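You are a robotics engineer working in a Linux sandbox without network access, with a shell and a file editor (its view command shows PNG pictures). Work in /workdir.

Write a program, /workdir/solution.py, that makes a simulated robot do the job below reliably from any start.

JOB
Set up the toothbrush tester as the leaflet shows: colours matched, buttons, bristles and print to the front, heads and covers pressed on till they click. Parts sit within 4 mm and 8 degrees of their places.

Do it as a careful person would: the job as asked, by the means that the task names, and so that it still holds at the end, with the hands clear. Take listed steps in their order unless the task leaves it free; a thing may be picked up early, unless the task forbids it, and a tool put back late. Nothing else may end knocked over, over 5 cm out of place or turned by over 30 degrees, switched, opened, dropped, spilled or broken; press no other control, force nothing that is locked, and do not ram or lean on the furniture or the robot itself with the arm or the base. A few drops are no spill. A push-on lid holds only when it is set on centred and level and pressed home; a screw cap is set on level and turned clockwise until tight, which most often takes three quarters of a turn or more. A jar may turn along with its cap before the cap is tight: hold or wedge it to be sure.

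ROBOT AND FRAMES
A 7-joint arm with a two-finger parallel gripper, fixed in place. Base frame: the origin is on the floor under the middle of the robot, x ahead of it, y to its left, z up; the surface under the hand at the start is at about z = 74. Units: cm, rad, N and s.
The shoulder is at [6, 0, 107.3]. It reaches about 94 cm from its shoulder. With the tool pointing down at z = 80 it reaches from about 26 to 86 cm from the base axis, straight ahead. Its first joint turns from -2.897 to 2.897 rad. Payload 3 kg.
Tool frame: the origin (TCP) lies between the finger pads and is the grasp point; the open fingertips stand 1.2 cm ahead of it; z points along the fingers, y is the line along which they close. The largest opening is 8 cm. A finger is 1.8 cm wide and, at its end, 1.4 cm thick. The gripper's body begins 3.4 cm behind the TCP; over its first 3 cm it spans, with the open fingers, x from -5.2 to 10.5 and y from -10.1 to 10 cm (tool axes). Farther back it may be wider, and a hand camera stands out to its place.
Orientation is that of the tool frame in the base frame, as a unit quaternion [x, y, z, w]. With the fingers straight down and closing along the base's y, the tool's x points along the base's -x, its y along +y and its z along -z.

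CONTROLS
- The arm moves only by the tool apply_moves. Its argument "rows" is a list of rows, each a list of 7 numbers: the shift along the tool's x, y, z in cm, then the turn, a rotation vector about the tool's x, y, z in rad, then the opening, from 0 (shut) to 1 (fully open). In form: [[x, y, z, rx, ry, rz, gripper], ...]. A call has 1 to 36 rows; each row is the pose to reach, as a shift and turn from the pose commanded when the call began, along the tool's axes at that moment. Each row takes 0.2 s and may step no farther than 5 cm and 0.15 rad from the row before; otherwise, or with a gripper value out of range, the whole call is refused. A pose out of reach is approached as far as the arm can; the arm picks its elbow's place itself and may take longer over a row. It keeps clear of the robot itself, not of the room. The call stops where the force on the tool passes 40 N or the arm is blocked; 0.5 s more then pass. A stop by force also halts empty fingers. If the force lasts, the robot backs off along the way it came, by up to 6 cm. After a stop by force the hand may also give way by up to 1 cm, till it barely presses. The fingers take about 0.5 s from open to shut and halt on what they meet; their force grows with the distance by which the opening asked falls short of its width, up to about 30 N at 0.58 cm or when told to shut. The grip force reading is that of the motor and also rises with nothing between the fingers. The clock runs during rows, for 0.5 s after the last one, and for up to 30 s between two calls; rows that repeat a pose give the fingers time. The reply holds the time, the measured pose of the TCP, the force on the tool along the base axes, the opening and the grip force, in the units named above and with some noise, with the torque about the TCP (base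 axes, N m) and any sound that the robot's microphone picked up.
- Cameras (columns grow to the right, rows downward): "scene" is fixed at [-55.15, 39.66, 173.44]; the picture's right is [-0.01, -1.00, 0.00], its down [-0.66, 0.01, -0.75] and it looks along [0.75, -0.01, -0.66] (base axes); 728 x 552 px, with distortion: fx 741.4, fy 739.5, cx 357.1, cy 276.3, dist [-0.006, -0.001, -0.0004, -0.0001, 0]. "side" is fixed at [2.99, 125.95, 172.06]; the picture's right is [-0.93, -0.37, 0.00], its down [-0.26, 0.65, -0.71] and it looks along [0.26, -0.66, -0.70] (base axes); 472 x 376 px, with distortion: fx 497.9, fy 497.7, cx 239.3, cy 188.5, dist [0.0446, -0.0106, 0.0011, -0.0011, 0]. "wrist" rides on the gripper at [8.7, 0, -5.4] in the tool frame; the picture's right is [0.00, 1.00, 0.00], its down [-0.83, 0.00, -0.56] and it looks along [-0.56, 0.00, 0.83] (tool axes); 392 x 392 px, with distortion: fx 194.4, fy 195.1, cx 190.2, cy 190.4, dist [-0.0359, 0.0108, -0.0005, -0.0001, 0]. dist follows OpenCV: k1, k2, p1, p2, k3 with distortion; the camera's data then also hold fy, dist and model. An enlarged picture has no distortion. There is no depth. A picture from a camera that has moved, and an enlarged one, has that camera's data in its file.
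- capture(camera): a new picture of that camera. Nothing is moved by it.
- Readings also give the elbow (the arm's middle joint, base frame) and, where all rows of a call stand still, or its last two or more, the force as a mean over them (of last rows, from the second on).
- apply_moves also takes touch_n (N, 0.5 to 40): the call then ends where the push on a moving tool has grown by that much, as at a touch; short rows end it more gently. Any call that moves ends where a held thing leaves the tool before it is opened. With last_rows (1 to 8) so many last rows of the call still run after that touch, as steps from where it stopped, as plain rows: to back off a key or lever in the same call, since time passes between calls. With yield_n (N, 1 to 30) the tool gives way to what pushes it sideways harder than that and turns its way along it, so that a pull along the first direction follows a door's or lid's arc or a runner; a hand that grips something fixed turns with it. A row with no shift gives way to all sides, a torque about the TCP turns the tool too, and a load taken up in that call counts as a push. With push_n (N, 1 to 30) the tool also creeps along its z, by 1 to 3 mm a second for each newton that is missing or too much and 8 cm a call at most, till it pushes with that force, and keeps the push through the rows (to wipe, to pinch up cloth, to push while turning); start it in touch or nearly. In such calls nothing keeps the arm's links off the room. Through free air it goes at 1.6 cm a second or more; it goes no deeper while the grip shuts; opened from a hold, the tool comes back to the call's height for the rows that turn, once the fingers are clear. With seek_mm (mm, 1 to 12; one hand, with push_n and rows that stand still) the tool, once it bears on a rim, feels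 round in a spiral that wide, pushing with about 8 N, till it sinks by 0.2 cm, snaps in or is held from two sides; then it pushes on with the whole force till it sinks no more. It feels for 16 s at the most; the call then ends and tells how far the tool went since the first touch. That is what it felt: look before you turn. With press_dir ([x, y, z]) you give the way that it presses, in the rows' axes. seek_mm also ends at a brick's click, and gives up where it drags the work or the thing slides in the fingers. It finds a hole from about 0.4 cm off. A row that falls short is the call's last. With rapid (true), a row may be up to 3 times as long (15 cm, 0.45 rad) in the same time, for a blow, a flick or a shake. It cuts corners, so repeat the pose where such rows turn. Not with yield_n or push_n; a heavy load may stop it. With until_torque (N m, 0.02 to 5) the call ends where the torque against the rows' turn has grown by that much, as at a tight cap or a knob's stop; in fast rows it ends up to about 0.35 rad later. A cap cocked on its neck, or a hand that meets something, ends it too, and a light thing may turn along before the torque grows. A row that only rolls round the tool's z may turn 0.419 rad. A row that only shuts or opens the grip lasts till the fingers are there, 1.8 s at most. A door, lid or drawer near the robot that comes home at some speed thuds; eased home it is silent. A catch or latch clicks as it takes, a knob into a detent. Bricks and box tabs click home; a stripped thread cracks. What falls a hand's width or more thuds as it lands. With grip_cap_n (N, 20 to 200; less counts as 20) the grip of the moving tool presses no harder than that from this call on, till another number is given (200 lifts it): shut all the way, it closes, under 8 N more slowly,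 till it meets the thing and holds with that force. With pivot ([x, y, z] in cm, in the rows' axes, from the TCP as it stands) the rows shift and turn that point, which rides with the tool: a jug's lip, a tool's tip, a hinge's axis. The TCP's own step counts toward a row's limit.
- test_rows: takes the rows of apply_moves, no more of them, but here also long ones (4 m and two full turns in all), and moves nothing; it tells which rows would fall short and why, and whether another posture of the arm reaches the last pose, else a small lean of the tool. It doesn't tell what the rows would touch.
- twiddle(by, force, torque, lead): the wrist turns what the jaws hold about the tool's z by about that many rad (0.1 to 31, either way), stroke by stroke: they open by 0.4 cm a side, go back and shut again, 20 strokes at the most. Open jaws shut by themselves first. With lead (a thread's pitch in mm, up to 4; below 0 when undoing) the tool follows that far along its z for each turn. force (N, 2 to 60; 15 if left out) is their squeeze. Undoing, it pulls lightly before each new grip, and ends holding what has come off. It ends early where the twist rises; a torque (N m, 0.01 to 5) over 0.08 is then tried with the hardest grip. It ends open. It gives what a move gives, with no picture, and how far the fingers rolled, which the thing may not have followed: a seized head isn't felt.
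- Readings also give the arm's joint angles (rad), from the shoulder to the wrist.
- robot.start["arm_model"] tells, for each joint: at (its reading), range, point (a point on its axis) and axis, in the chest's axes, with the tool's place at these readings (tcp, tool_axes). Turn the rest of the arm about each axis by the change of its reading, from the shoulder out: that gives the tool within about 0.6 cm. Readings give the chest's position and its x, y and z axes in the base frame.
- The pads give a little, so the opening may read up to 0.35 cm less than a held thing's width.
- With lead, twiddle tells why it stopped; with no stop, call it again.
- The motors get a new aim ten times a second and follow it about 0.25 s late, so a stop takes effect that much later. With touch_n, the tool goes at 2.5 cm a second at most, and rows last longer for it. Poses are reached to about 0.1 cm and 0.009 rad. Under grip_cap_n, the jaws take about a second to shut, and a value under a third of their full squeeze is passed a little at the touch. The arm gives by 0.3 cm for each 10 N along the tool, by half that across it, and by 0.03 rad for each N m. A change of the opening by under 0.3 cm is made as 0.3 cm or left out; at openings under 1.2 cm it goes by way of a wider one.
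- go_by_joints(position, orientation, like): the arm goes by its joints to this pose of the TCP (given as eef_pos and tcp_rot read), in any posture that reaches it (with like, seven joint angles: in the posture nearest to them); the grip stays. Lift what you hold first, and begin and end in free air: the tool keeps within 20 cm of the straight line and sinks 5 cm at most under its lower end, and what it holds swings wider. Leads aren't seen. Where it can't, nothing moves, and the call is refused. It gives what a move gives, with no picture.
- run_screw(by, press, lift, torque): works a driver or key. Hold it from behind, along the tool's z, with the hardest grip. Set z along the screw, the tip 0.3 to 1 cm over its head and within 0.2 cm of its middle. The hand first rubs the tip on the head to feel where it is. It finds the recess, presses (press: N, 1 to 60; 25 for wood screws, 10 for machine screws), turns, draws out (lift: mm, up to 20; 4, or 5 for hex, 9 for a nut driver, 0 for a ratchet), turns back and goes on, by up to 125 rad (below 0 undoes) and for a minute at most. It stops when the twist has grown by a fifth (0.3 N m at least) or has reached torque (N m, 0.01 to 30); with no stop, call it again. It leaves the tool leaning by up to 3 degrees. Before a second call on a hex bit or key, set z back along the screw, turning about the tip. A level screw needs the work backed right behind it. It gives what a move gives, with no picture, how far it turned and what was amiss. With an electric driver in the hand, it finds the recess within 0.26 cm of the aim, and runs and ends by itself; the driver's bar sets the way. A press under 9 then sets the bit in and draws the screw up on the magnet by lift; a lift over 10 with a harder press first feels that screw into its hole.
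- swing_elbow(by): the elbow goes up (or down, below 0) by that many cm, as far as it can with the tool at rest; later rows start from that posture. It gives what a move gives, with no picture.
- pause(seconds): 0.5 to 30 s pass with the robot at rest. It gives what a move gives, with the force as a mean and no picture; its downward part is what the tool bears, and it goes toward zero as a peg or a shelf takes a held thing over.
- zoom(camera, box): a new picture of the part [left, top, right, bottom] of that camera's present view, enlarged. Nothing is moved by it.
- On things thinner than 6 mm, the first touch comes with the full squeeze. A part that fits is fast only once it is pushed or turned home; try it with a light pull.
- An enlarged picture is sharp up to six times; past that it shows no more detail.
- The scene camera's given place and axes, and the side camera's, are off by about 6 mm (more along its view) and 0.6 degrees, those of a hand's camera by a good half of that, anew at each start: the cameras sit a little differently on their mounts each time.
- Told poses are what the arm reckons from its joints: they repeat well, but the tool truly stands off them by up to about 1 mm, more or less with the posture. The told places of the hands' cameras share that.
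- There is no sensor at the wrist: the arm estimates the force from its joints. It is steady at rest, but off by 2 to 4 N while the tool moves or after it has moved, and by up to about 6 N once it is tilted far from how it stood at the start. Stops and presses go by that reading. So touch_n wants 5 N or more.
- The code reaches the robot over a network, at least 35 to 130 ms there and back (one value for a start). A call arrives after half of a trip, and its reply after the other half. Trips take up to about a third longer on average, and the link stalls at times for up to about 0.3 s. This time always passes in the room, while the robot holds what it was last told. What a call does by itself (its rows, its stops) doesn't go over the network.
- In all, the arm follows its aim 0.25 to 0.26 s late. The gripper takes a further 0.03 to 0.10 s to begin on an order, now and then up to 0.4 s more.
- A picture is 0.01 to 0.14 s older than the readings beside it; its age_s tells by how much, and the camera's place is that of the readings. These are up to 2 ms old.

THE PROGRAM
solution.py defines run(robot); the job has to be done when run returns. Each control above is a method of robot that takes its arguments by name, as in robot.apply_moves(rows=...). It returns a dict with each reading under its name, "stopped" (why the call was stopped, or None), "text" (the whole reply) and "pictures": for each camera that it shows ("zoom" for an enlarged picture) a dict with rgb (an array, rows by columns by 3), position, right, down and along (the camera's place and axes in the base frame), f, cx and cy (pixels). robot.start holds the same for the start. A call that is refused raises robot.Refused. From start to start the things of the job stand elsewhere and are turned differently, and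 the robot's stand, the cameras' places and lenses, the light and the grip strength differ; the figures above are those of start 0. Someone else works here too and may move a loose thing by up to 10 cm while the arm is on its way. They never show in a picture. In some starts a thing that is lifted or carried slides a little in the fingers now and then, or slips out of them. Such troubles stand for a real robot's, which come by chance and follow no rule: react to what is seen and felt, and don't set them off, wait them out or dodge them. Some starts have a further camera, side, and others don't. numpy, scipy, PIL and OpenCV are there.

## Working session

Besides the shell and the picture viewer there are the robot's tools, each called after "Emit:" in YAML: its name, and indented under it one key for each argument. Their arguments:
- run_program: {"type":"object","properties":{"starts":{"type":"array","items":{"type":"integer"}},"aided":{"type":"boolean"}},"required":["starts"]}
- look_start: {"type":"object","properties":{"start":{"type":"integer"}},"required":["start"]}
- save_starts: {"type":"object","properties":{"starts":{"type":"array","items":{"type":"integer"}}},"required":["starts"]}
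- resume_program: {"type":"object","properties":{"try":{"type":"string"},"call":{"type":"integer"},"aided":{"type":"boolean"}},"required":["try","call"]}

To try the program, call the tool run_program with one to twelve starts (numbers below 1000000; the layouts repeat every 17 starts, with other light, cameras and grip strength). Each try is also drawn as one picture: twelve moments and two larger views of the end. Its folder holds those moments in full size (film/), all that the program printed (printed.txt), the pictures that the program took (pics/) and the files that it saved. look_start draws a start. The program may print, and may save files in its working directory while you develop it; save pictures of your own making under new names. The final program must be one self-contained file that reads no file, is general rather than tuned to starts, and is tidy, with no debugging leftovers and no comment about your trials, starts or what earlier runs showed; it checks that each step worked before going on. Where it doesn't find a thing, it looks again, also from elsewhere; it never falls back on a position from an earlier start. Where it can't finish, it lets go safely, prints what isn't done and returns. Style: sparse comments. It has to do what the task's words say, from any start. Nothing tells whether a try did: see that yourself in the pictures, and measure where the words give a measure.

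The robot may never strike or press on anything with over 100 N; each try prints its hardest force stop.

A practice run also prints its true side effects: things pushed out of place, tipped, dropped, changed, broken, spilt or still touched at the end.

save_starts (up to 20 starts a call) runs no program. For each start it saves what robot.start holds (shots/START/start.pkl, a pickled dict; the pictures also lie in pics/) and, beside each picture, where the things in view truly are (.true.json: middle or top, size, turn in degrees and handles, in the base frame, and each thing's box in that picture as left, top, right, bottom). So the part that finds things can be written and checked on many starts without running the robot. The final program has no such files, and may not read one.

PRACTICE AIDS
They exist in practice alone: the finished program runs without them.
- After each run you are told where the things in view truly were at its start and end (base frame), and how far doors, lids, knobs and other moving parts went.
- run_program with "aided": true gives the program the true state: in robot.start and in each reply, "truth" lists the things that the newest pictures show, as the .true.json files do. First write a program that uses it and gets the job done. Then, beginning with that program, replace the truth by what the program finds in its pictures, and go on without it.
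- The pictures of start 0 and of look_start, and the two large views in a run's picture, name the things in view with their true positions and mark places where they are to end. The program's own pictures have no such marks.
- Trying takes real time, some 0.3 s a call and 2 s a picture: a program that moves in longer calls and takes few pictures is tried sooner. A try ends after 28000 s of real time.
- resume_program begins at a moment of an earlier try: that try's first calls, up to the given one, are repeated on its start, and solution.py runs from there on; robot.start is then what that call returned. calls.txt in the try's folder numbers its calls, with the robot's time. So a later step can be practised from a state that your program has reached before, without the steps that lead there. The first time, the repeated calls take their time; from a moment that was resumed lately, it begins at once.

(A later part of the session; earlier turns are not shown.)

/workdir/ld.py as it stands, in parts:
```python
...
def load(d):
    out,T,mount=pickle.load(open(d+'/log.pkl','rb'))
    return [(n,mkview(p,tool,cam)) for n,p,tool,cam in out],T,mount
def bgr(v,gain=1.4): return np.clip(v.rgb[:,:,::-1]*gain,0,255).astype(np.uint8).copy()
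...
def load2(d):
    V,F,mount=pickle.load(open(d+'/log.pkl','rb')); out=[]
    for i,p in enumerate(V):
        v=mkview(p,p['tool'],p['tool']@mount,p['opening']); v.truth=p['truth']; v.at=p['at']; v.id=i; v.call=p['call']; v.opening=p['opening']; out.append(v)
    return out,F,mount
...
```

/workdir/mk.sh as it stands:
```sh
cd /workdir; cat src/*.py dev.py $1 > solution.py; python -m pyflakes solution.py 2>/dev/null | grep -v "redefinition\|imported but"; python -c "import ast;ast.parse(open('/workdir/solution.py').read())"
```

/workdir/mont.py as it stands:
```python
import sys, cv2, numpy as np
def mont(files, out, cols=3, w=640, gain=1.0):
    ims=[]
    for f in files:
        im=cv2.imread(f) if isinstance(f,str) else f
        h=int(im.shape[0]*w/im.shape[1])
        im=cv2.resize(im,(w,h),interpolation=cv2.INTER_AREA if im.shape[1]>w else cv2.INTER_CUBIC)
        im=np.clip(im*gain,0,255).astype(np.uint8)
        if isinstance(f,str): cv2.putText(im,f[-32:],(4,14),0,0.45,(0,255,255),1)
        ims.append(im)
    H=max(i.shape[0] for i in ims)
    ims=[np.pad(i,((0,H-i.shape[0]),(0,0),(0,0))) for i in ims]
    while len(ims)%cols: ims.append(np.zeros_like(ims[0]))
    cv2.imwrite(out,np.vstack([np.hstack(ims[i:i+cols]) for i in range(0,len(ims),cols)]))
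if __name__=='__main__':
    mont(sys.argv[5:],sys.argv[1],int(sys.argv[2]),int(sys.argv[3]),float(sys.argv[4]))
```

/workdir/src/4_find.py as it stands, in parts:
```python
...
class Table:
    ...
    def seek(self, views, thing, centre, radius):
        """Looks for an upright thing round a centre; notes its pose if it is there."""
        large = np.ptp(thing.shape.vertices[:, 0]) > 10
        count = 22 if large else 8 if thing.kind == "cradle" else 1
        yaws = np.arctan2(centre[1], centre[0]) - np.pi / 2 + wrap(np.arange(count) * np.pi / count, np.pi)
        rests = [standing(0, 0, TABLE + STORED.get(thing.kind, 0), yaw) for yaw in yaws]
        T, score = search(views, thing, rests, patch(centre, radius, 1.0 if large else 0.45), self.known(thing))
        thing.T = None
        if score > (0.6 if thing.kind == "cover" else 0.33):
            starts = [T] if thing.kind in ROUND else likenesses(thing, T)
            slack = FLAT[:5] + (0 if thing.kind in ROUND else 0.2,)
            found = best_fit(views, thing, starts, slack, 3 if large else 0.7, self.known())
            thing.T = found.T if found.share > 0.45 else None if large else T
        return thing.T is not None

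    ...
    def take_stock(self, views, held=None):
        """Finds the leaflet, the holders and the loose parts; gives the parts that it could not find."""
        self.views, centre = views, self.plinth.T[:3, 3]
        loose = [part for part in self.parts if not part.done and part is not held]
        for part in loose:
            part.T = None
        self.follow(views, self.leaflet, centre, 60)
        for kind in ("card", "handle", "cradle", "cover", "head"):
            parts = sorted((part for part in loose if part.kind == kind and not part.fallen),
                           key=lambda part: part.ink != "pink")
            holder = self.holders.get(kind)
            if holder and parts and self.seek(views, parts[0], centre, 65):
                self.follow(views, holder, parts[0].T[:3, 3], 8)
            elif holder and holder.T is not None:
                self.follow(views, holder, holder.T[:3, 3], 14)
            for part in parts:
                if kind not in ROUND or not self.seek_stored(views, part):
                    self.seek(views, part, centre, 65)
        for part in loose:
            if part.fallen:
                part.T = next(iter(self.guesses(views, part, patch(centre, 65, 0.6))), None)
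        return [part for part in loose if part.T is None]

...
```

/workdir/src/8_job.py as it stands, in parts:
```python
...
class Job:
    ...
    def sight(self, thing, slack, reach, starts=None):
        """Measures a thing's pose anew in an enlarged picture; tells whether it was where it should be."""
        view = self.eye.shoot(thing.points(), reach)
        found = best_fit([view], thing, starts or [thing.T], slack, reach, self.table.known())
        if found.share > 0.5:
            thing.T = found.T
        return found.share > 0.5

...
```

```bash
cd /workdir; cat ts.py; sed -i 's/            starts = \[T\] if thing.kind in ROUND else likenesses(thing, T)/            starts = [T]/' src/4_find.py; python ts.py 2>&1 | grep -o "^[^ ]*\|[a-z]*:[0-9.]*\*\*[0-9.]*\*\*[^ ]*\|wcra[^ ]*d)" | tr '\n' ' '; echo; sed -i 's/thing.T = found.T if found.share > 0.45 else None if large else T/thing.T = T if not large else found.T if found.share > 0.45 else None/' src/4_find.py; python ts.py 2>&1 | grep -o "^[^ ]*\|[a-z]*:[0-9.]*\*\*[0-9.]*\*\*[^ ]*\|wcra[^ ]*d)" | tr '\n' ' '
```

```text
from ld import *
import time,sys
def sets():
    for d in RUNS:
        L,T,m=load(d); yield d,[v for n,v in L if n in('first',)],[v for n,v in L if n in('survey','leaf')],T,runtruth(d)
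    for d in ['runs/011_start0','runs/012_start8']+sys.argv[1:]:
        V,F,m=load2(d); th=tthings([t for v in V[:12] for k,i,t in v.truth]); T=[t for t in th if t.kind=='plinth'][0].T
        n=[i for i,v in enumerate(V) if v.f>200][0]
        yield d,V[:1],V[n-5:n],T,th
S0=search; sc=[0]
def search(*a):
    r=S0(*a); sc.append(r[1]); a[1].score=r[1]; return r
import ld; ld.search=search; Thing.score=-1
for d,V0,V,T,th in sets():
    t0=time.time(); tb=Table(); tb.seek(V0,tb.plinth,T[:3,3]+(5,-7,0),45); o=[f'plinth {sc[-1]:.2f}/{norm(tb.plinth.T[:2,3]-T[:2,3]):.1f}' if tb.plinth.T is not None else 'NOPLINTH']; tb.plinth.T=T
    miss=tb.take_stock(V)
    for t in [tb.leaflet,*tb.holders.values(),*tb.parts]:
        cc=[x for x in th if x.kind==t.kind and x.ink==t.ink]
        if t.T is None: o.append(f'**{t.name} NONE {t.score:.2f}**'); continue
        if not cc: continue
        c=min(cc,key=lambda x:norm(x.T[:2,3]-t.T[:2,3])); e=norm(c.T[:2,3]-t.T[:2,3]); y=np.degrees(wrap(yaw_of(t.T)-yaw_of(c.T),{'cradle':np.pi,'cover':np.pi/2}.get(t.kind,2*np.pi)))
        o.append(f'{t.ink[0]}{t.kind[:3]}:{t.score:.2f}'+(f'**{e:.1f}**' if e>.45 else '')+(f'({y:.0f}d)' if abs(y)>6 else ''))
    print(d[-7:],f'{time.time()-t0:.0f}s',*o)
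_start8 wcra:0.95(-87d) wcra:0.90(15d) _start1 _start3 wcra:0.95**0.5**(90d) bcov:0.88**0.7**(24d) _start6 _start9 pcov:0.95**0.5**(20d) start11 start12 wcra:0.88**0.6**(-89d) bcov:0.94**0.5**(-26d) start13 wcra:0.76**0.5**(83d) tcov:0.88**0.8**(25d) bcov:0.88**0.5**(-29d) start14 wcra:0.98**0.7**(88d) _start0 wcra:0.92(-90d) _start8 gpos:0.59**0.5** wcra:0.94(15d) pcov:0.77**0.6**(32d) bcov:0.88**0.5**(27d) 
_start8 wcra:0.95(-87d) wcra:0.90(15d) _start1 wcra:0.91(-16d) wcra:0.88(-7d) wcra:0.77(-11d) _start3 wcra:0.96(13d) wcra:0.95**0.5**(-89d) wcra:0.88(-11d) _start6 wcra:0.88(-7d) wcra:0.77(-18d) _start9 wcra:0.95(16d) wcra:0.77(-8d) pcov:0.95**0.5**(20d) start11 wcra:0.88(-15d) wcra:0.77(9d) start12 wcra:0.88(7d) wcra:0.88(-86d) start13 wcra:0.94(10d) wcra:0.77(14d) wcra:0.76**0.5**(83d) tcov:0.88**0.5**(25d) bcov:0.88**0.5**(-29d) start14 wcra:0.98(87d) wcra:0.81(8d) _start0 wcra:0.92(-90d) wcra:0.90(12d) wcra:0.87(7d) _start8 gpos:0.59**0.5** wcra:0.94(15d) bcov:0.88**0.5**(27d) 
```

```bash
cd /workdir; sed -i 's/            starts = \[T\]$/            starts = [T] if thing.kind in ROUND else likenesses(thing, T)/; s/thing.T = T if not large else found.T if found.share > 0.45 else None/thing.T = found.T if found.share > 0.45 else None if large else T/' src/4_find.py; sh mk.sh; cat > lg.sh <<'E'
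# short log of a run
for d in runs/$1*; do echo "== $d"; grep -v "^  sight.*True\|^  held True\|^  short\|^  grasp\|^  stock  \|TOUCH\|snap$\|^  push True\|^MOUNT \|^TAKE\|^  CONFIRMED\|^  calibrate" $d/out.txt | cut -c1-${2:-170} | head -${3:-25}; done
E
```

```text
(no output)
```

Emit:
run_program:
  starts: [102,103,104,106,107,108]
  aided: true

```text
start 102: the program ran to its end; ended at 584 s after 337 calls; force stops 0; side effects: none; picture: runs/017_start102/film.png
truly, at the start (base frame, cm): brush cradle middle [19.9, 72.7, 75.6], turned 100.0 degrees; teal toothbrush handle middle [16.9, 53.7, 82.0], turned -41.0 degrees; brush cradle middle [27.2, 28.5, 75.6], turned -135.0 degrees; pink toothbrush handle middle [21.6, 49.6, 82.0], turned -41.0 degrees; brush cradle middle [14.1, 39.4, 75.6], turned -120.0 degrees; black toothbrush handle middle [12.2, 57.8, 82.0], turned -41.0 degrees; back card middle [68.6, 30.7, 81.4], turned -39.0 degrees; teal brush head middle [58.0, 12.2, 78.7], turned -44.0 degrees; teal head cover middle [49.8, 9.8, 75.0], turned 73.0 degrees; pink brush head middle [50.0, 19.8, 78.7], turned -44.0 degrees; pink head cover middle [62.7, 8.3, 75.0], turned -60.0 degrees; black brush head middle [54.0, 16.0, 78.7], turned -44.0 degrees; black head cover middle [36.6, 16.0, 75.0], turned -72.0 degrees; head holder middle [54.1, 16.1, 75.3], turned -44.0 degrees
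truly, at the end (base frame, cm): brush cradle middle [39.1, 39.1, 77.9], turned 135.0 degrees; teal toothbrush handle middle [33.6, 44.6, 85.9], turned -45.0 degrees; brush cradle middle [33.6, 44.7, 77.9], turned 135.0 degrees; pink toothbrush handle middle [39.1, 39.1, 85.9], turned -45.0 degrees; brush cradle middle [44.6, 33.6, 77.9], turned -45.0 degrees; black toothbrush handle middle [44.6, 33.7, 85.9], turned -45.0 degrees; back card middle [68.6, 30.7, 81.4], turned -39.0 degrees; teal brush head middle [33.5, 44.5, 95.0], turned -45.0 degrees; teal head cover middle [33.4, 44.4, 97.6], turned 46.0 degrees; pink brush head middle [39.0, 39.0, 95.0], turned -45.0 degrees; pink head cover middle [62.7, 8.3, 75.0], turned -60.0 degrees; black brush head middle [44.5, 33.6, 95.0], turned -45.0 degrees; black head cover middle [36.6, 16.0, 75.0], turned -72.0 degrees; head holder middle [54.1, 16.1, 75.3], turned -44.0 degrees; poster holder middle [68.6, 30.7, 75.3], turned -39.0 degrees

start 103: the program ran to its end; ended at 679 s after 388 calls; force stops 0; side effects: none; picture: runs/017_start103/film.png
truly, at the start (base frame, cm): brush cradle middle [26.0, 39.2, 75.6], turned 178.0 degrees; teal toothbrush handle middle [25.7, 72.6, 82.0], turned -65.0 degrees; brush cradle middle [32.7, 31.5, 75.6], turned -11.0 degrees; pink toothbrush handle middle [28.3, 67.0, 82.0], turned -65.0 degrees; brush cradle middle [5.8, 75.8, 75.6], turned 61.0 degrees; black toothbrush handle middle [23.0, 78.2, 82.0], turned -65.0 degrees; back card middle [64.8, 40.4, 81.4], turned -42.0 degrees; teal brush head middle [55.1, 22.0, 78.7], turned -56.0 degrees; teal head cover middle [47.9, 19.5, 75.0], turned -46.0 degrees; pink brush head middle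 [49.0, 31.2, 78.7], turned -56.0 degrees; pink head cover middle [45.7, 14.4, 75.0], turned -27.0 degrees; black brush head middle [52.1, 26.6, 78.7], turned -56.0 degrees; black head cover middle [41.2, 22.1, 75.0], turned -47.0 degrees; head holder middle [52.1, 26.7, 75.3], turned -56.0 degrees
truly, at the end (base frame, cm): brush cradle middle [33.6, 51.7, 77.9], turned 135.0 degrees; teal toothbrush handle middle [33.6, 51.7, 85.9], turned -45.0 degrees; brush cradle middle [39.1, 46.2, 77.9], turned -45.0 degrees; pink toothbrush handle middle [39.1, 46.2, 85.9], turned -45.0 degrees; brush cradle middle [44.6, 40.7, 77.9], turned -45.0 degrees; black toothbrush handle middle [44.6, 40.7, 85.9], turned -45.0 degrees; back card middle [43.3, 50.5, 82.2], turned -45.0 degrees; teal brush head middle [33.5, 51.6, 95.0], turned -45.0 degrees; teal head cover middle [33.4, 51.5, 97.6], turned -45.0 degrees; pink brush head middle [39.0, 46.2, 95.0], turned -46.0 degrees; pink head cover middle [38.9, 46.0, 97.7], turned -46.0 degrees; black brush head middle [44.5, 40.6, 95.0], turned -45.0 degrees; black head cover middle [44.4, 40.5, 97.6], turned -45.0 degrees; tester plinth middle [40.0, 47.0, 75.5], turned -45.0 degrees; handle holder middle [25.7, 72.6, 75.7], turned -65.0 degrees; leaflet middle [62.0, 71.1, 87.3], turned -55.0 degrees

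start 104: the program ran to its end; ended at 723 s after 376 calls; force stops 0; side effects: none; picture: runs/017_start104/film.png
truly, at the start (base frame, cm): brush cradle middle [30.2, 21.1, 75.6], turned -73.0 degrees; teal toothbrush handle middle [16.1, 48.9, 82.0], turned -43.0 degrees; brush cradle middle [15.3, 39.0, 75.6], turned -44.0 degrees; pink toothbrush handle middle [20.7, 44.7, 82.0], turned -43.0 degrees; brush cradle middle [30.7, 60.2, 75.6], turned 50.0 degrees; black toothbrush handle middle [11.6, 53.1, 82.0], turned -43.0 degrees; back card middle [71.0, 19.3, 81.4], turned -37.0 degrees; teal brush head middle [56.5, 4.6, 78.7], turned -48.0 degrees; teal head cover middle [45.7, 2.5, 75.0], turned -43.0 degrees; pink brush head middle [49.1, 12.7, 78.7], turned -48.0 degrees; pink head cover middle [56.7, 13.7, 75.0], turned -10.0 degrees; black brush head middle [52.8, 8.6, 78.7], turned -48.0 degrees; black head cover middle [38.4, 6.6, 75.0], turned -34.0 degrees; tester plinth middle [39.9, 32.9, 75.5], turned -45.0 degrees; handle holder middle [16.1, 48.9, 75.7], turned -43.0 degrees; leaflet middle [54.5, 63.6, 87.3], turned -36.0 degrees
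truly, at the end (base frame, cm): brush cradle middle [39.1, 32.1, 77.9], turned -45.0 degrees; teal toothbrush handle middle [33.6, 37.6, 85.9], turned -45.0 degrees; brush cradle middle [44.6, 26.6, 77.9], turned -45.0 degrees; pink toothbrush handle middle [39.1, 32.1, 85.9], turned -45.0 degrees; brush cradle middle [33.6, 37.5, 77.9], turned 135.0 degrees; black toothbrush handle middle [44.6, 26.6, 85.9], turned -45.0 degrees; back card middle [71.0, 19.3, 81.4], turned -37.0 degrees; teal brush head middle [33.5, 37.5, 95.0], turned -45.0 degrees; teal head cover middle [33.4, 37.3, 97.6], turned -44.0 degrees; pink brush head middle [39.0, 32.0, 95.0], turned -45.0 degrees; pink head cover middle [57.8, 10.2, 74.9], turned -107.0 degrees; black brush head middle [44.5, 26.5, 95.0], turned -45.0 degrees; black head cover middle [38.4, 6.6, 75.0], turned -34.0 degrees

start 106: the program ran to its end; ended at 883 s after 475 calls; force stops 0; side effects: none; picture: runs/017_start106/film.png
truly, at the start (base frame, cm): brush cradle middle [3.2, 56.3, 75.6], turned -7.0 degrees; teal toothbrush handle middle [12.3, 60.8, 82.0], turned -55.0 degrees; brush cradle middle [30.3, 30.6, 75.6], turned -149.0 degrees; pink toothbrush handle middle [15.9, 55.7, 82.0], turned -55.0 degrees; brush cradle middle [0.5, 76.6, 75.6], turned 164.0 degrees; black toothbrush handle middle [8.8, 65.9, 82.0], turned -55.0 degrees; back card middle [68.6, 27.5, 81.4], turned -52.0 degrees; teal brush head middle [57.1, 18.1, 78.7], turned -37.0 degrees; teal head cover middle [32.3, 19.3, 75.0], turned -42.0 degrees; pink brush head middle [48.3, 24.7, 78.7], turned -37.0 degrees; pink head cover middle [48.1, 14.4, 75.0], turned -139.0 degrees; black brush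 head middle [52.7, 21.4, 78.7], turned -37.0 degrees; black head cover middle [36.7, 16.6, 75.0], turned -13.0 degrees; head holder middle [52.8, 21.5, 75.3], turned -37.0 degrees; tester plinth middle [36.4, 43.5, 75.5], turned -45.0 degrees; poster holder middle [68.6, 27.5, 75.3], turned -52.0 degrees
truly, at the end (base frame, cm): brush cradle middle [35.6, 42.7, 77.9], turned -45.0 degrees; teal toothbrush handle middle [30.1, 48.2, 85.9], turned -45.0 degrees; brush cradle middle [30.1, 48.2, 77.9], turned 135.0 degrees; pink toothbrush handle middle [35.6, 42.7, 85.9], turned -45.0 degrees; brush cradle middle [41.1, 37.2, 77.9], turned 135.0 degrees; black toothbrush handle middle [41.1, 37.2, 85.9], turned -45.0 degrees; back card middle [39.8, 46.9, 82.2], turned -45.0 degrees; teal brush head middle [30.0, 48.1, 95.0], turned -45.0 degrees; teal head cover middle [29.9, 48.0, 97.6], turned -45.0 degrees; pink brush head middle [35.5, 42.6, 95.0], turned -45.0 degrees; pink head cover middle [35.4, 42.5, 97.6], turned 135.0 degrees; black brush head middle [41.1, 37.1, 95.0], turned -45.0 degrees; black head cover middle [40.9, 37.0, 97.6], turned -45.0 degrees; head holder middle [52.7, 21.5, 75.3], turned -37.0 degrees; poster holder middle [68.6, 27.5, 75.3], turned -53.0 degrees

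start 107: the program ran to its end; ended at 1248 s after 572 calls; force stops 0; side effects: none; picture: runs/017_start107/film.png
truly, at the start (base frame, cm): brush cradle middle [28.5, 43.5, 75.6], turned 115.0 degrees; teal toothbrush handle middle [29.3, 68.3, 82.0], turned -58.0 degrees; brush cradle middle [54.3, 62.2, 75.6], turned 39.0 degrees; pink toothbrush handle middle [32.6, 63.0, 82.0], turned -58.0 degrees; brush cradle middle [23.2, 53.9, 75.6], turned 82.0 degrees; black toothbrush handle middle [26.0, 73.5, 82.0], turned -58.0 degrees; back card middle [77.5, 29.0, 81.4], turned -56.0 degrees; teal brush head middle [64.4, 19.3, 78.7], turned -58.0 degrees; teal head cover middle [49.8, 30.1, 75.0], turned -26.0 degrees; pink brush head middle [58.6, 28.6, 78.7], turned -58.0 degrees; pink head cover middle [59.7, 15.2, 75.0], turned -20.0 degrees; black brush head middle [61.5, 23.9, 78.7], turned -58.0 degrees; black head cover middle [49.0, 24.8, 75.0], turned -49.0 degrees; head holder middle [61.6, 24.0, 75.3], turned -58.0 degrees
truly, at the end (base frame, cm): brush cradle middle [51.6, 40.7, 77.9], turned 135.0 degrees; teal toothbrush handle middle [40.7, 51.8, 85.9], turned -45.0 degrees; brush cradle middle [46.2, 46.2, 77.9], turned -45.0 degrees; pink toothbrush handle middle [46.2, 46.2, 85.9], turned -45.0 degrees; brush cradle middle [40.7, 51.7, 77.9], turned 135.0 degrees; black toothbrush handle middle [51.6, 40.7, 85.9], turned -45.0 degrees; back card middle [50.1, 50.1, 82.2], turned -45.0 degrees; teal brush head middle [40.6, 51.7, 95.0], turned -45.0 degrees; teal head cover middle [40.5, 51.5, 97.6], turned -44.0 degrees; pink brush head middle [46.1, 46.1, 95.0], turned -45.0 degrees; pink head cover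 middle [46.0, 45.9, 97.6], turned -45.0 degrees; black brush head middle [51.5, 40.6, 95.0], turned -45.0 degrees; black head cover middle [51.4, 40.5, 97.6], turned 45.0 degrees; tester plinth middle [47.0, 47.0, 75.5], turned -45.0 degrees; handle holder middle [29.3, 68.3, 75.7], turned -58.0 degrees; leaflet middle [74.1, 66.4, 87.3], turned -54.0 degrees

start 108: the program ran to its end; ended at 999 s after 487 calls; force stops 0; side effects: none; picture: runs/017_start108/film.png
truly, at the start (base frame, cm): brush cradle middle [7.4, 61.0, 75.6], turned -22.0 degrees; teal toothbrush handle middle [23.4, 74.4, 82.0], turned -49.0 degrees; brush cradle middle [17.9, 44.2, 75.6], turned 169.0 degrees; pink toothbrush handle middle [27.5, 69.8, 82.0], turned -49.0 degrees; brush cradle middle [34.6, 30.2, 75.6], turned 159.0 degrees; black toothbrush handle middle [19.3, 79.1, 82.0], turned -49.0 degrees; back card middle [67.2, 30.1, 81.4], turned -39.0 degrees; teal brush head middle [62.2, 21.7, 78.7], turned -19.0 degrees; teal head cover middle [46.3, 31.1, 75.0], turned -75.0 degrees; pink brush head middle [51.8, 25.2, 78.7], turned -19.0 degrees; pink head cover middle [49.4, 17.3, 75.0], turned -140.0 degrees; black brush head middle [57.0, 23.4, 78.7], turned -19.0 degrees; black head cover middle [35.8, 23.4, 75.0], turned -20.0 degrees; handle holder middle [23.4, 74.4, 75.7], turned -49.0 degrees
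truly, at the end (base frame, cm): brush cradle middle [44.6, 40.7, 77.9], turned -45.0 degrees; teal toothbrush handle middle [33.6, 51.6, 85.9], turned -45.0 degrees; brush cradle middle [33.6, 51.6, 77.9], turned 135.0 degrees; pink toothbrush handle middle [39.1, 46.3, 85.9], turned -45.0 degrees; brush cradle middle [39.1, 46.2, 77.9], turned 135.0 degrees; black toothbrush handle middle [44.6, 40.7, 85.9], turned -45.0 degrees; back card middle [38.5, 61.3, 76.8], turned 15.0 degrees; teal brush head middle [33.5, 51.5, 95.0], turned -44.0 degrees; teal head cover middle [33.4, 51.4, 97.6], turned -134.0 degrees; pink brush head middle [39.0, 46.2, 95.0], turned -45.0 degrees; pink head cover middle [38.9, 46.1, 97.6], turned 135.0 degrees; black brush head middle [44.5, 40.6, 95.0], turned -45.0 degrees; black head cover middle [44.4, 40.5, 97.6], turned -45.0 degrees; head holder middle [57.0, 23.6, 75.3], turned -19.0 degrees; poster holder middle [67.2, 30.1, 75.3], turned -39.0 degrees
```

```bash
cd /workdir; sh lg.sh 017 150 22
```

```text
== runs/017_start102
there is no way to bring the pink cover to its place; looking again
  stock pink cover err [-0.42  0.53  0.05] yaw -29.1 tilt 0.0/0 share 0.98 v89
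there is no way to bring the pink cover to its place; looking again
  stock pink cover err [-0.39  0.55  0.05] yaw -29.8 tilt 0.0/0 share 0.98 v94
there is no way to bring the pink cover to its place; looking again
  stock pink cover err [-0.46  0.51  0.05] yaw -29.5 tilt 0.0/0 share 0.97 v99
there is no way to bring the pink cover to its place; looking again
  stock pink cover err [-0.34  0.52  0.05] yaw -29.4 tilt 0.0/0 share 0.98 v104
there is no way to bring the pink cover to its place; looking again
  stock pink cover err [-0.41  0.57  0.05] yaw -30.3 tilt 0.0/0 share 0.98 v109
there is no way to bring the pink cover to its place; looking again
  stock pink cover err [-0.41  0.57  0.05] yaw -29.4 tilt 0.0/0 share 0.97 v114
there is no way to bring the pink cover to its place; looking again
  stock pink cover err [-0.44  0.51  0.05] yaw -29.1 tilt 0.0/0 share 0.97 v119
there is no way to bring the pink cover to its place; looking again
  stock pink cover err [-0.42  0.53  0.05] yaw -30.1 tilt 0.0/0 share 0.98 v124
there is no way to bring the pink cover to its place; looking again
  stock pink cover err [-0.38  0.54  0.05] yaw -29.6 tilt 0.0/0 share 0.97 v129
Traceback (most recent call last):
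  File "solution.py", line 1535, in run
    try: (globals().get('experiment') or _run)(R())
         ~~~~~~~~~~~~~~~~~~~~~~~~~~~~~~~~~~~~~^^^^^
== runs/017_start103
there is no way to bring the black handle; looking again
  stock pink cover err [ 3.32 16.67  0.05] yaw -13.4 tilt 0.0/0 share 1.00 v57
there is no way to bring the pink cover to its place; looking again
  examined err [ 0.01 -0.1   0.  ] yaw -0.1 tilt 0.2/0 share 0.99 v117
   [322] {'touch_n': 9} z 91.68 F [1.6, 1.5, -0.2] op 2.26 in row 7: the arm was blocked (forearm on something outside) 
the hand met something at the card; looking again
  examined err [ 0.02 -0.1  -0.01] yaw -0.1 tilt 0.2/0 share 0.98 v125
   [343] {'touch_n': 9} z 91.93 F [0.1, 1.2, 0.8] op 2.26 in row 7: the arm was blocked (forearm on something outside) 
the hand met something at the card; looking again
  examined err [ 0.   -0.11  0.01] yaw -0.1 tilt 0.2/0 share 0.98 v133
   !! pink toothbrush handle [39.1, 46.2, 85.9] -45.0 -> [39.3, 45.3, 86.0] -45.0 tilt 7
   !! teal brush head [33.5, 51.7, 95.0] -44.0 -> [31.8, 52.0, 95.0] -45.0 tilt 6
   !! teal head cover [33.3, 51.5, 97.6] -44.0 -> [31.4, 52.0, 97.7] -45.0 tilt 6
   !! pink brush head [39.0, 46.2, 95.0] -46.0 -> [39.5, 44.1, 95.0] -45.0 tilt 7
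   !! pink head cover [38.9, 46.0, 97.7] -46.0 -> [39.4, 43.6, 97.6] -45.0 tilt 8
   !! teal toothbrush handle [32.8, 51.9, 86.0] -46.0 -> [33.6, 51.7, 85.9] -45.0 tilt 0
   !! pink toothbrush handle [39.3, 45.3, 86.0] -45.0 -> [39.1, 46.2, 85.9] -45.0 tilt 0
   !! teal brush head [31.8, 52.0, 95.0] -45.0 -> [33.5, 51.6, 95.0] -45.0 tilt 0
   !! teal head cover [31.4, 52.0, 97.7] -45.0 -> [33.4, 51.5, 97.6] -45.0 tilt 0
   !! pink brush head [39.5, 44.1, 95.0] -45.0 -> [39.0, 46.2, 95.0] -46.0 tilt 0
   !! pink head cover [39.4, 43.6, 97.6] -45.0 -> [38.9, 46.0, 97.7] -46.0 tilt 0
MOUNT_CARD card call 367 t 641.8
== runs/017_start104
   [249] {} z 80.91 F [-0.7, 0.3, -1.7] op 0.0 in row 8: the held thing left the tool 
the pink cover slipped out; looking again
  examined err [ 0.08 -0.02  0.12] yaw 4.7 tilt 90.2/90 up [-0.01  1.   -0.  ] share 0.97 v95
there is no way to bring the pink cover to its place; looking again
  examined err [ 0.11 -0.01  0.1 ] yaw 4.6 tilt 90.2/90 up [-0.  1. -0.] share 0.93 v103
there is no way to bring the pink cover to its place; looking again
  examined err [ 0.1  -0.01  0.12] yaw 4.5 tilt 90.8/90 up [-0.    1.   -0.01] share 0.96 v111
there is no way to bring the pink cover to its place; looking again
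  examined err [0.09 0.   0.12] yaw 4.7 tilt 90.1/90 up [-0.  1. -0.] share 0.95 v119
there is no way to bring the pink cover to its place; looking again
  examined err [ 0.08 -0.04  0.13] yaw 4.6 tilt 90.0/90 up [ 0.01  1.   -0.  ] share 0.89 v127
there is no way to bring the pink cover to its place; looking again
the arm was stopped on its way
  examined err [ 0.08 -0.03  0.09] yaw 4.9 tilt 89.9/90 up [-0.  1.  0.] share 0.97 v132
there is no way to bring the pink cover to its place; looking again
the arm was stopped on its way
  examined err [ 0.1  -0.02  0.09] yaw 4.5 tilt 90.0/90 up [-0.  1. -0.] share 0.95 v137
there is no way to bring the pink cover to its place; looking again
the arm was stopped on its way
  examined err [ 0.08 -0.02  0.09] yaw 4.5 tilt 90.1/90 up [-0.  1. -0.] share 0.95 v142
there is no way to bring the pink cover to its place; looking again
the arm was stopped on its way
== runs/017_start106
  examined err [ 0.05 -0.05 -0.02] yaw -0.5 tilt 0.1/0 share 1.00 v105
MOUNT_CARD card call 305 t 526.5
the card does not sit in its place; looking again
  stock card err [ 0.45  0.42 -0.8 ] yaw 0.1 tilt 0.0/2 share 1.00 v118
  examined err [ 0.33  0.5  -0.8 ] yaw 0.1 tilt 0.1/2 share 0.58 v120
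  sight card False err [ 0.33  0.5  -0.8 ] yaw 0.1 tilt 0.1/2 share 0.36 v121
the card is not where it seemed to be; looking again
  examined err [ 0.33  0.5  -0.8 ] yaw 0.1 tilt 0.1/2 share 0.55 v128
  sight card False err [ 0.33  0.5  -0.8 ] yaw 0.1 tilt 0.1/2 share 0.40 v129
the card is not where it seemed to be; looking again
  stock card err [ 0.62  0.24 -0.8 ] yaw 0.1 tilt 0.0/2 share 1.00 v134
  examined err [ 0.35  0.54 -0.79] yaw -179.8 tilt 0.1/2 share 0.77 v136
there is no way to the card; looking again
  examined err [ 0.34  0.49 -0.8 ] yaw 0.1 tilt 0.1/2 share 0.56 v143
  sight card False err [ 0.34  0.49 -0.8 ] yaw 0.1 tilt 0.1/2 share 0.35 v144
the card is not where it seemed to be; looking again
  stock card err [ 0.42  0.45 -0.8 ] yaw 0.1 tilt 0.0/2 share 0.99 v149
  examined err [ 0.36  0.51 -0.8 ] yaw 0.1 tilt 0.1/2 share 0.55 v151
  sight card False err [ 0.36  0.51 -0.8 ] yaw 0.1 tilt 0.1/2 share 0.37 v152
the card is not where it seemed to be; looking again
  stock card err [ 0.44  0.43 -0.8 ] yaw 0.0 tilt 0.0/2 share 1.00 v157
  examined err [ 0.35  0.51 -0.8 ] yaw 0.1 tilt 0.1/2 share 0.62 v159
== runs/017_start107
   [35] {} z 84.34 F [1.9, -0.1, 0.0] op 0.0 in row 6: the held thing left the tool 
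the cradle slipped out; looking again
  stock pink cover err [-0.98 13.18  0.05] yaw -25.0 tilt 0.0/0 share 0.99 v18
  examined err [-0.04  0.03 -1.  ] yaw 0.7 tilt 179.1/0 up [-0.    0.01 -1.  ] share 1.00 v21
SET_DOWN cradle call 59 t 139.4
  examined err [-0.06 -0.04  0.03] yaw -0.4 tilt 1.0/0 up [-0.02 -0.    1.  ] share 1.00 v27
there is no way to bring the pink cover to its place; looking again
   !! pink head cover [59.7, 15.2, 75.0] -20.0 -> [57.6, 19.9, 75.0] -25.0 tilt 0
the fingers did not close on the pink cover; looking again
  examined err [0.02 0.04 0.02] yaw 0.2 tilt 0.0/0 share 0.99 v134
SET_DOWN card call 381 t 702.4
the arm was stopped on its way; looking again
SET_DOWN card call 393 t 725.4
REGRIP card call 397 t 739.6
MOUNT_CARD card call 403 t 754.8
there is no way to bring the card; looking again
  stock card err [-2.14 -2.14 -2.35] yaw 0.4 tilt 37.4/37 share 1.00 v147
MOUNT_CARD card call 413 t 772.8
the card did not find the slot; looking again
  stock card err [-1.05 -1.15 -2.67] yaw 0.8 tilt 45.7/38 share 1.00 v162
MOUNT_CARD card call 452 t 891.6
the card did not find the slot; looking again
== runs/017_start108
there is no way to the black handle; looking again
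  examined err [-0.02 -0.07 -0.04] yaw 0.2 tilt 0.1/0 share 1.00 v113
SET_DOWN card call 313 t 524.6
REGRIP card call 318 t 540.4
MOUNT_CARD card call 324 t 555.2
there is no way to bring the card; looking again
  stock card err [-1.81 -1.9  -2.12] yaw -0.2 tilt 37.4/37 share 1.00 v121
MOUNT_CARD card call 334 t 574.4
the card did not find the slot; looking again
  stock card err [-2.02 -2.12 -2.05] yaw 0.4 tilt 37.2/39 share 1.00 v136
MOUNT_CARD card call 373 t 691.8
the card did not find the slot; looking again
   [408] {} z 124.21 F [-2.3, 1.5, 1.7] op 0.0 in row 9: the held thing left the tool thud
the card slipped out
the card was not found; looking again
   !! back card [37.2, 62.8, 82.4] 45.0 -> [38.5, 61.3, 76.8] 15.0 tilt 74
  examined err [ 0.01 -0.02 -0.05] yaw -179.9 tilt 106.3/74 up [ 0.08  0.96 -0.28] share 1.00 v157
there is no way to bring the card to its place; looking again
  examined err [ 0.03 -0.01 -0.06] yaw -179.9 tilt 106.3/74 up [ 0.08  0.96 -0.28] share 1.00 v165
there is no way to bring the card to its place; looking again
  examined err [ 0.04 -0.03 -0.05] yaw -179.9 tilt 106.3/74 up [ 0.08  0.96 -0.28] share 1.00 v173
there is no way to bring the card to its place; looking again
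```

```bash
cd /workdir; awk '/TAKE card/{f=1} f' runs/017_start108/out.txt | head -32 | cut -c1-150; echo; awk '/TAKE card/{f=1} f' runs/017_start106/out.txt | head -20 | cut -c1-150
```

```text
TAKE card call 302 t 504.2
  examined err [-0.02 -0.07 -0.04] yaw 0.2 tilt 0.1/0 share 1.00 v113
  sight card True err [-0.02 -0.02 -0.04] yaw 0.2 tilt 0.1/0 share 0.99 v114
  grasp [-9.  0. 13.] yaw 180 lean 0.00 opening 0.3 share 1.00 v114
  held True op 0.3 slip [-0.    0.04 -0.  ] [-0.01 -0.02 -0.06] err [ 0.09 -0.07 -0.03] yaw -0.1 tilt 0.2/0 share 1.00 v115
SET_DOWN card call 313 t 524.6
  held True op 0.3 slip [-0.    0.05 -0.  ] [-0.05 -0.03 -0.09] err [ 0.05  0.01 -0.01] yaw 0.4 tilt 0.4/0 share 1.00 v116
   [318] {'touch_n': 7} z 86.92 F [-0.1, -0.4, 0.2] op 0.3 in row 17: TOUCH 
REGRIP card call 318 t 540.4
  held True op 0.3 slip [11.88  0.03 13.52] [  0.05 -48.7   -0.02] err [ 0.04 -3.25 -0.03] yaw -0.5 tilt 0.3/0 share 0.86 v117
MOUNT_CARD card call 324 t 555.2
there is no way to bring the card; looking again
  stock card err [-1.81 -1.9  -2.12] yaw -0.2 tilt 37.4/37 share 1.00 v121
  held True op 0.3 slip [11.88  0.04 13.52] [  0.06 -48.7   -0.01] err [-1.82 -1.89 -2.13] yaw -0.2 tilt 37.4/37 share 0.95 v122
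MOUNT_CARD card call 334 t 574.4
  held True op 0.3 slip [11.88  0.   13.53] [  0.1  -48.71  -0.11] err [-2.23  2.32  0.38] yaw 0.0 tilt 7.4/7 share 0.92 v123
  sight plinth True err [0.1  0.03 0.16] yaw 0.2 tilt 0.0/0 share 0.85 v124
  held True op 0.3 slip [11.88  0.02 13.53] [  0.08 -48.71  -0.07] err [-2.26  2.3   0.39] yaw 0.1 tilt 7.8/8 share 0.93 v125
  sight plinth True err [0.07 0.04 0.14] yaw 0.2 tilt 0.0/0 share 0.87 v126
   [343] {'touch_n': 6} z 90.35 F [-1.1, -1.3, 2.5] op 0.3 in row 5: TOUCH 
  held True op 0.3 slip [11.88  0.03 13.53] [  0.07 -48.72  -0.04] err [-2.33  2.3   0.47] yaw 0.1 tilt 7.5/6 share 0.90 v127
  sight plinth True err [ 0.1  -0.02  0.11] yaw 0.1 tilt 0.0/0 share 0.84 v128
   [349] {'touch_n': 6} z 90.27 F [-0.5, 1.2, 1.9] op 0.3 in row 5: TOUCH 
  held True op 0.3 slip [11.88  0.04 13.53] [  0.06 -48.73  -0.01] err [-2.42  2.26  0.46] yaw 0.2 tilt 7.4/6 share 0.90 v129
  sight plinth True err [0.07 0.   0.09] yaw 0.1 tilt 0.0/0 share 0.93 v130
   [355] {'touch_n': 6} z 90.27 F [-0.9, 0.2, 0.2] op 0.3 in row 6: TOUCH 
  held True op 0.3 slip [11.87  0.04 13.53] [  0.06 -48.73  -0.03] err [-2.4   2.37  0.49] yaw -0.2 tilt 7.5/6 share 0.89 v131
  sight plinth True err [0.06 0.02 0.1 ] yaw 0.1 tilt 0.0/0 share 0.94 v132
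   [361] {'touch_n': 6} z 90.27 F [0.1, -0.1, -0.3] op 0.3 in row 5: TOUCH 
the card did not find the slot; looking again
  stock card err [-2.02 -2.12 -2.05] yaw 0.4 tilt 37.2/39 share 1.00 v136
  held True op 0.3 slip [11.87  0.04 13.54] [  0.06 -48.74  -0.02] err [-2.02 -2.11 -2.06] yaw 0.4 tilt 37.2/39 share 0.98 v137

TAKE card call 293 t 499.4
  examined err [ 0.05 -0.05 -0.02] yaw -0.5 tilt 0.1/0 share 1.00 v105
  sight card True err [ 0.05 -0.17 -0.02] yaw -0.5 tilt 0.1/0 share 0.99 v106
  grasp [ 9.  0. 13.] yaw 0 lean 0.85 opening 0.29 share 1.00 v106
  held True op 0.29 slip [0.   0.03 0.  ] [ 0.02 -0.    0.02] err [ 0.11 -0.18 -0.03] yaw 0.2 tilt 0.3/0 share 1.00 v107
MOUNT_CARD card call 305 t 526.5
  held True op 0.29 slip [0.   0.04 0.01] [0.02 0.   0.03] err [ 0.13 -0.08 -0.03] yaw 0.2 tilt 7.2/7 share 0.98 v108
  sight plinth True err [ 0.07 -0.04  0.12] yaw -0.1 tilt 0.0/0 share 0.95 v109
  held True op 0.29 slip [0.01 0.04 0.01] [0.03 0.   0.02] err [ 0.05 -0.14 -0.05] yaw -0.2 tilt 7.2/7 share 1.00 v110
  sight plinth True err [ 0.02 -0.03  0.12] yaw -0.1 tilt 0.0/0 share 0.75 v111
   [319] {'touch_n': 7} z 88.18 F [0.6, 3.7, 1.1] op 0.29 in row 11: TOUCH 
the card does not sit in its place; looking again
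  stock card err [ 0.45  0.42 -0.8 ] yaw 0.1 tilt 0.0/2 share 1.00 v118
TAKE card call 337 t 581.2
  examined err [ 0.33  0.5  -0.8 ] yaw 0.1 tilt 0.1/2 share 0.58 v120
  sight card False err [ 0.33  0.5  -0.8 ] yaw 0.1 tilt 0.1/2 share 0.36 v121
the card is not where it seemed to be; looking again
  stock  share 1.00 v126
TAKE card call 355 t 621.9
  examined err [ 0.33  0.5  -0.8 ] yaw 0.1 tilt 0.1/2 share 0.55 v128
```

View /workdir/runs/017_start103/film.png

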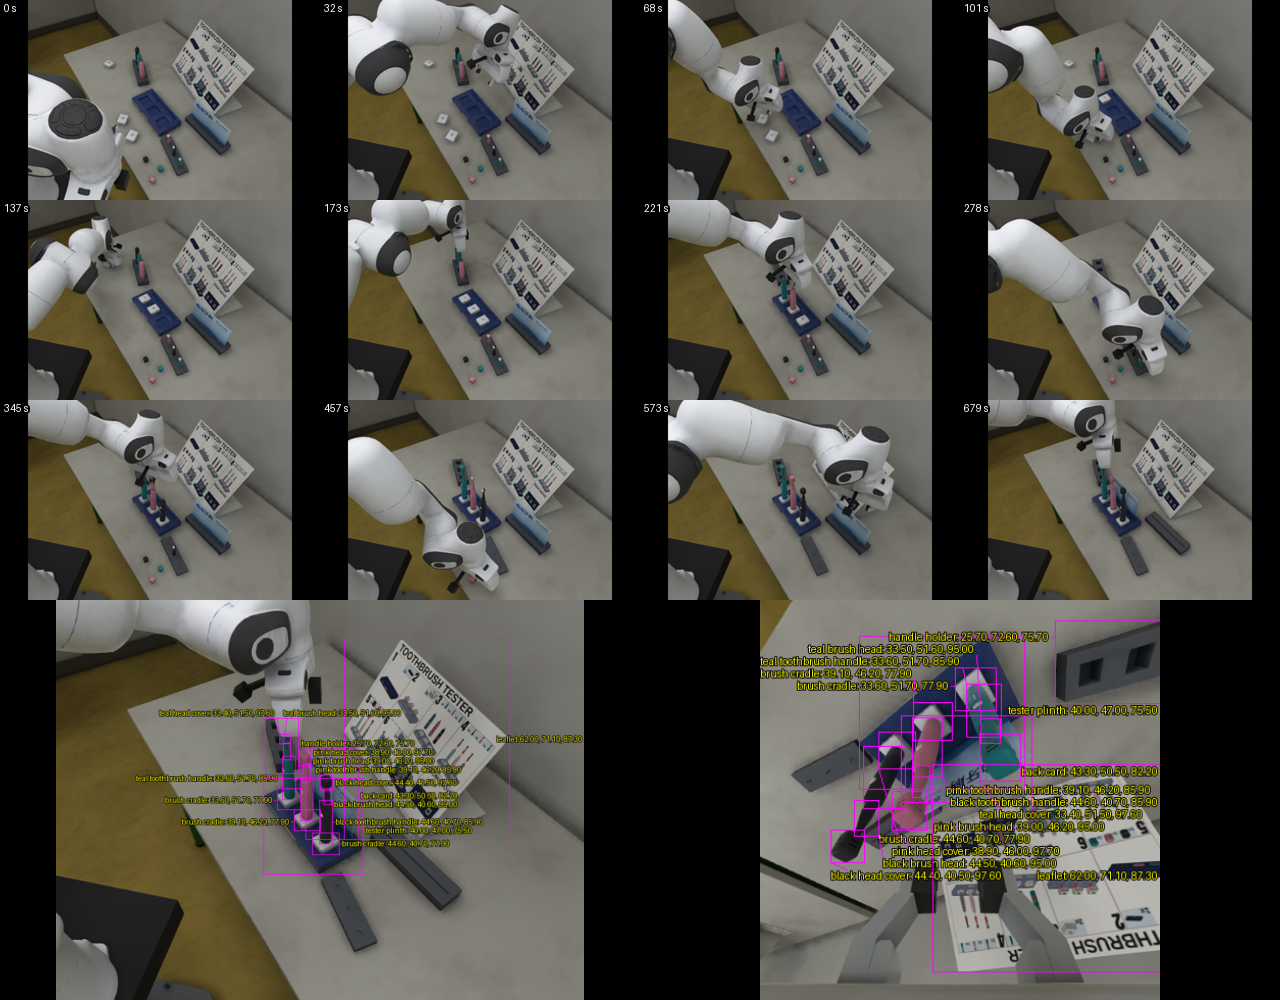

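```bash
cd /workdir; python - <<'E'
from ld import *
V,F,m=load2('runs/017_start106'); ims=[bgr(V[i],1.3) for i in (104,106,107,110,111,112)]
V,F,m=load2('runs/017_start108'); ims+=[bgr(V[i],1.3) for i in (115,117)]
mont(ims,'v/a.png',4,392)
import pickle
s=pickle.load(open('shots/0/start.pkl','rb')); print(s['arm_model'])
E
```

```text
{'at': [0.50649, -0.21415, 0.00436, 2.4555, 0.0007, 0.90042, 0.51033], 'range': [[-2.86234, 2.86234], [-1.72788, 1.72788], [-2.86234, 2.86234], [0.10472, 3.03687], [-2.86234, 2.86234], [-0.57596, 3.12414], [-3.64774, 2.07694]], 'point': [[6.0, 0.0, 0.0], [6.0, 0.0, 0.0], [0.13, -3.26, 30.88], [7.16, 0.68, 32.63], [37.89, 17.88, 15.23], [37.89, 17.88, 15.23], [45.56, 22.17, 4.53]], 'axis': [[0.0, 0.0, 1.0], [-0.4851, 0.8745, 0.0], [-0.1858, -0.1031, 0.9772], [-0.4888, 0.8724, -0.0009], [0.6837, 0.3824, -0.6215], [-0.4883, 0.8727, -0.0003], [-0.0001, -0.0004, -1.0]], 'slides': [False, False, False, False, False, False, False], 'tcp': [45.56, 22.17, -5.47], 'tool_axes': [[-1.0, 0.0001, 0.0001], [0.0001, 1.0, -0.0004], [-0.0001, -0.0004, -1.0]]}
```

View /workdir/v/a.png

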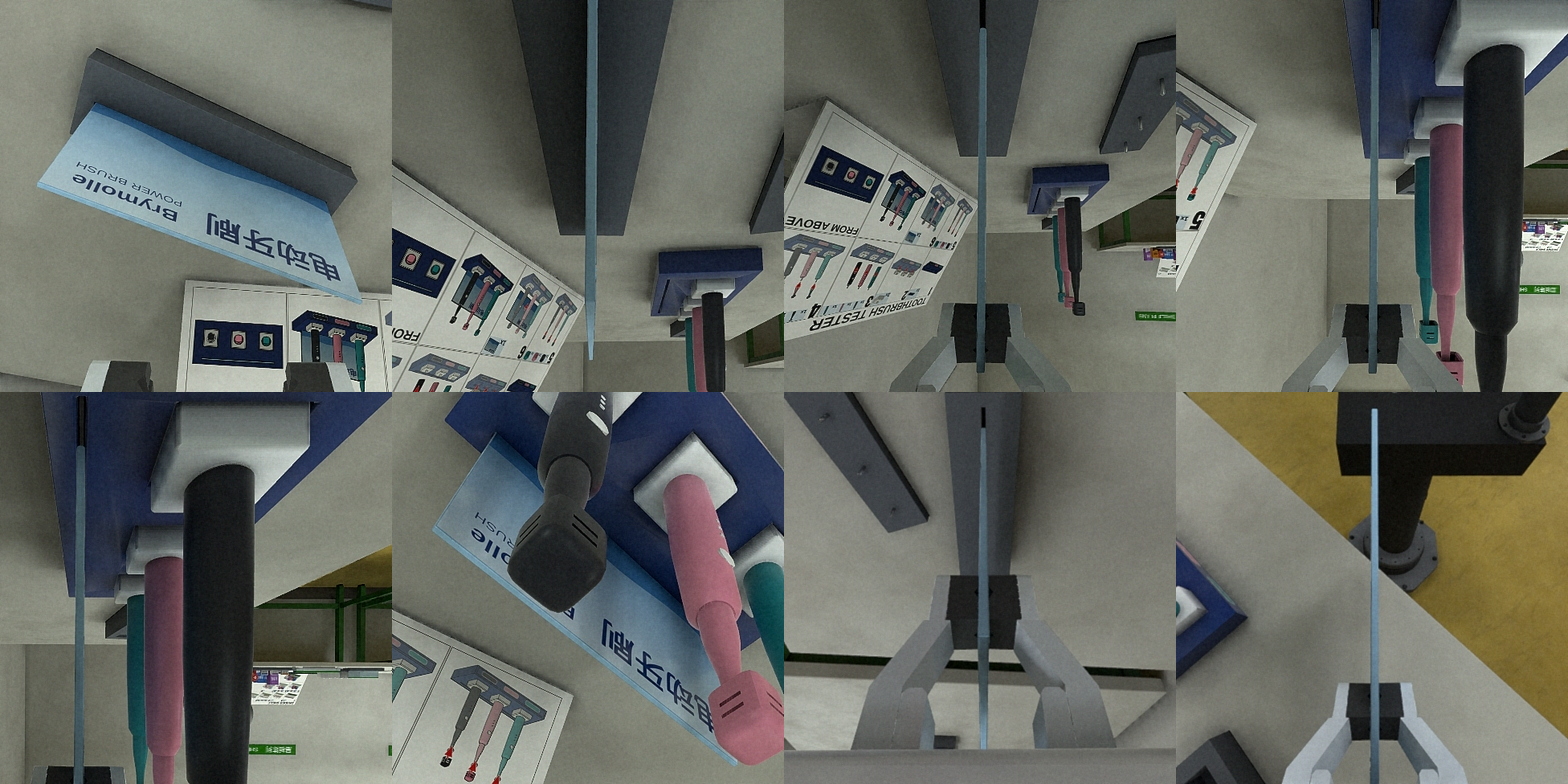

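```bash
cd /workdir; python - <<'E'
from ld import *
V,F,m=load2('runs/017_start104'); ims=[bgr(V[i],1.3) for i in (93,94,95)]
V,F,m=load2('runs/017_start107'); ims+=[bgr(V[i],1.3) for i in (19,20,21)]
mont(ims,'v/a.png',6,260)
E
cp src/4_find.py /tmp/4.py; sed -i 's/("card", "handle", "cradle", "cover", "head")/("card", "handle", "head", "cradle", "cover")/' src/4_find.py; python ts.py 2>&1 | grep -o "^[^ ]*\|[a-z]*:[0-9.]*\*\*[0-9.]*\*\*[^ ]*\|\*\*[a-z ]*NONE" | tr '\n' ' '
```

```text
_start8 _start1 pcov:0.77**0.6**(32d) _start3 wcra:0.95**0.5**(90d) bcov:0.88**0.7**(24d) _start6 pcov:0.77**0.5**(-35d) _start9 pcov:0.95**0.8**(-26d) start11 start12 start13 tcov:0.88**0.8**(-18d) pcov:0.77**0.5**(8d) start14 wcra:0.98**0.7**(88d) wcra:0.81**0.5**(-90d) _start0 _start8 gpos:0.59**0.5** pcov:0.77**0.6**(32d) bcov:0.88**0.5**(27d) 
```

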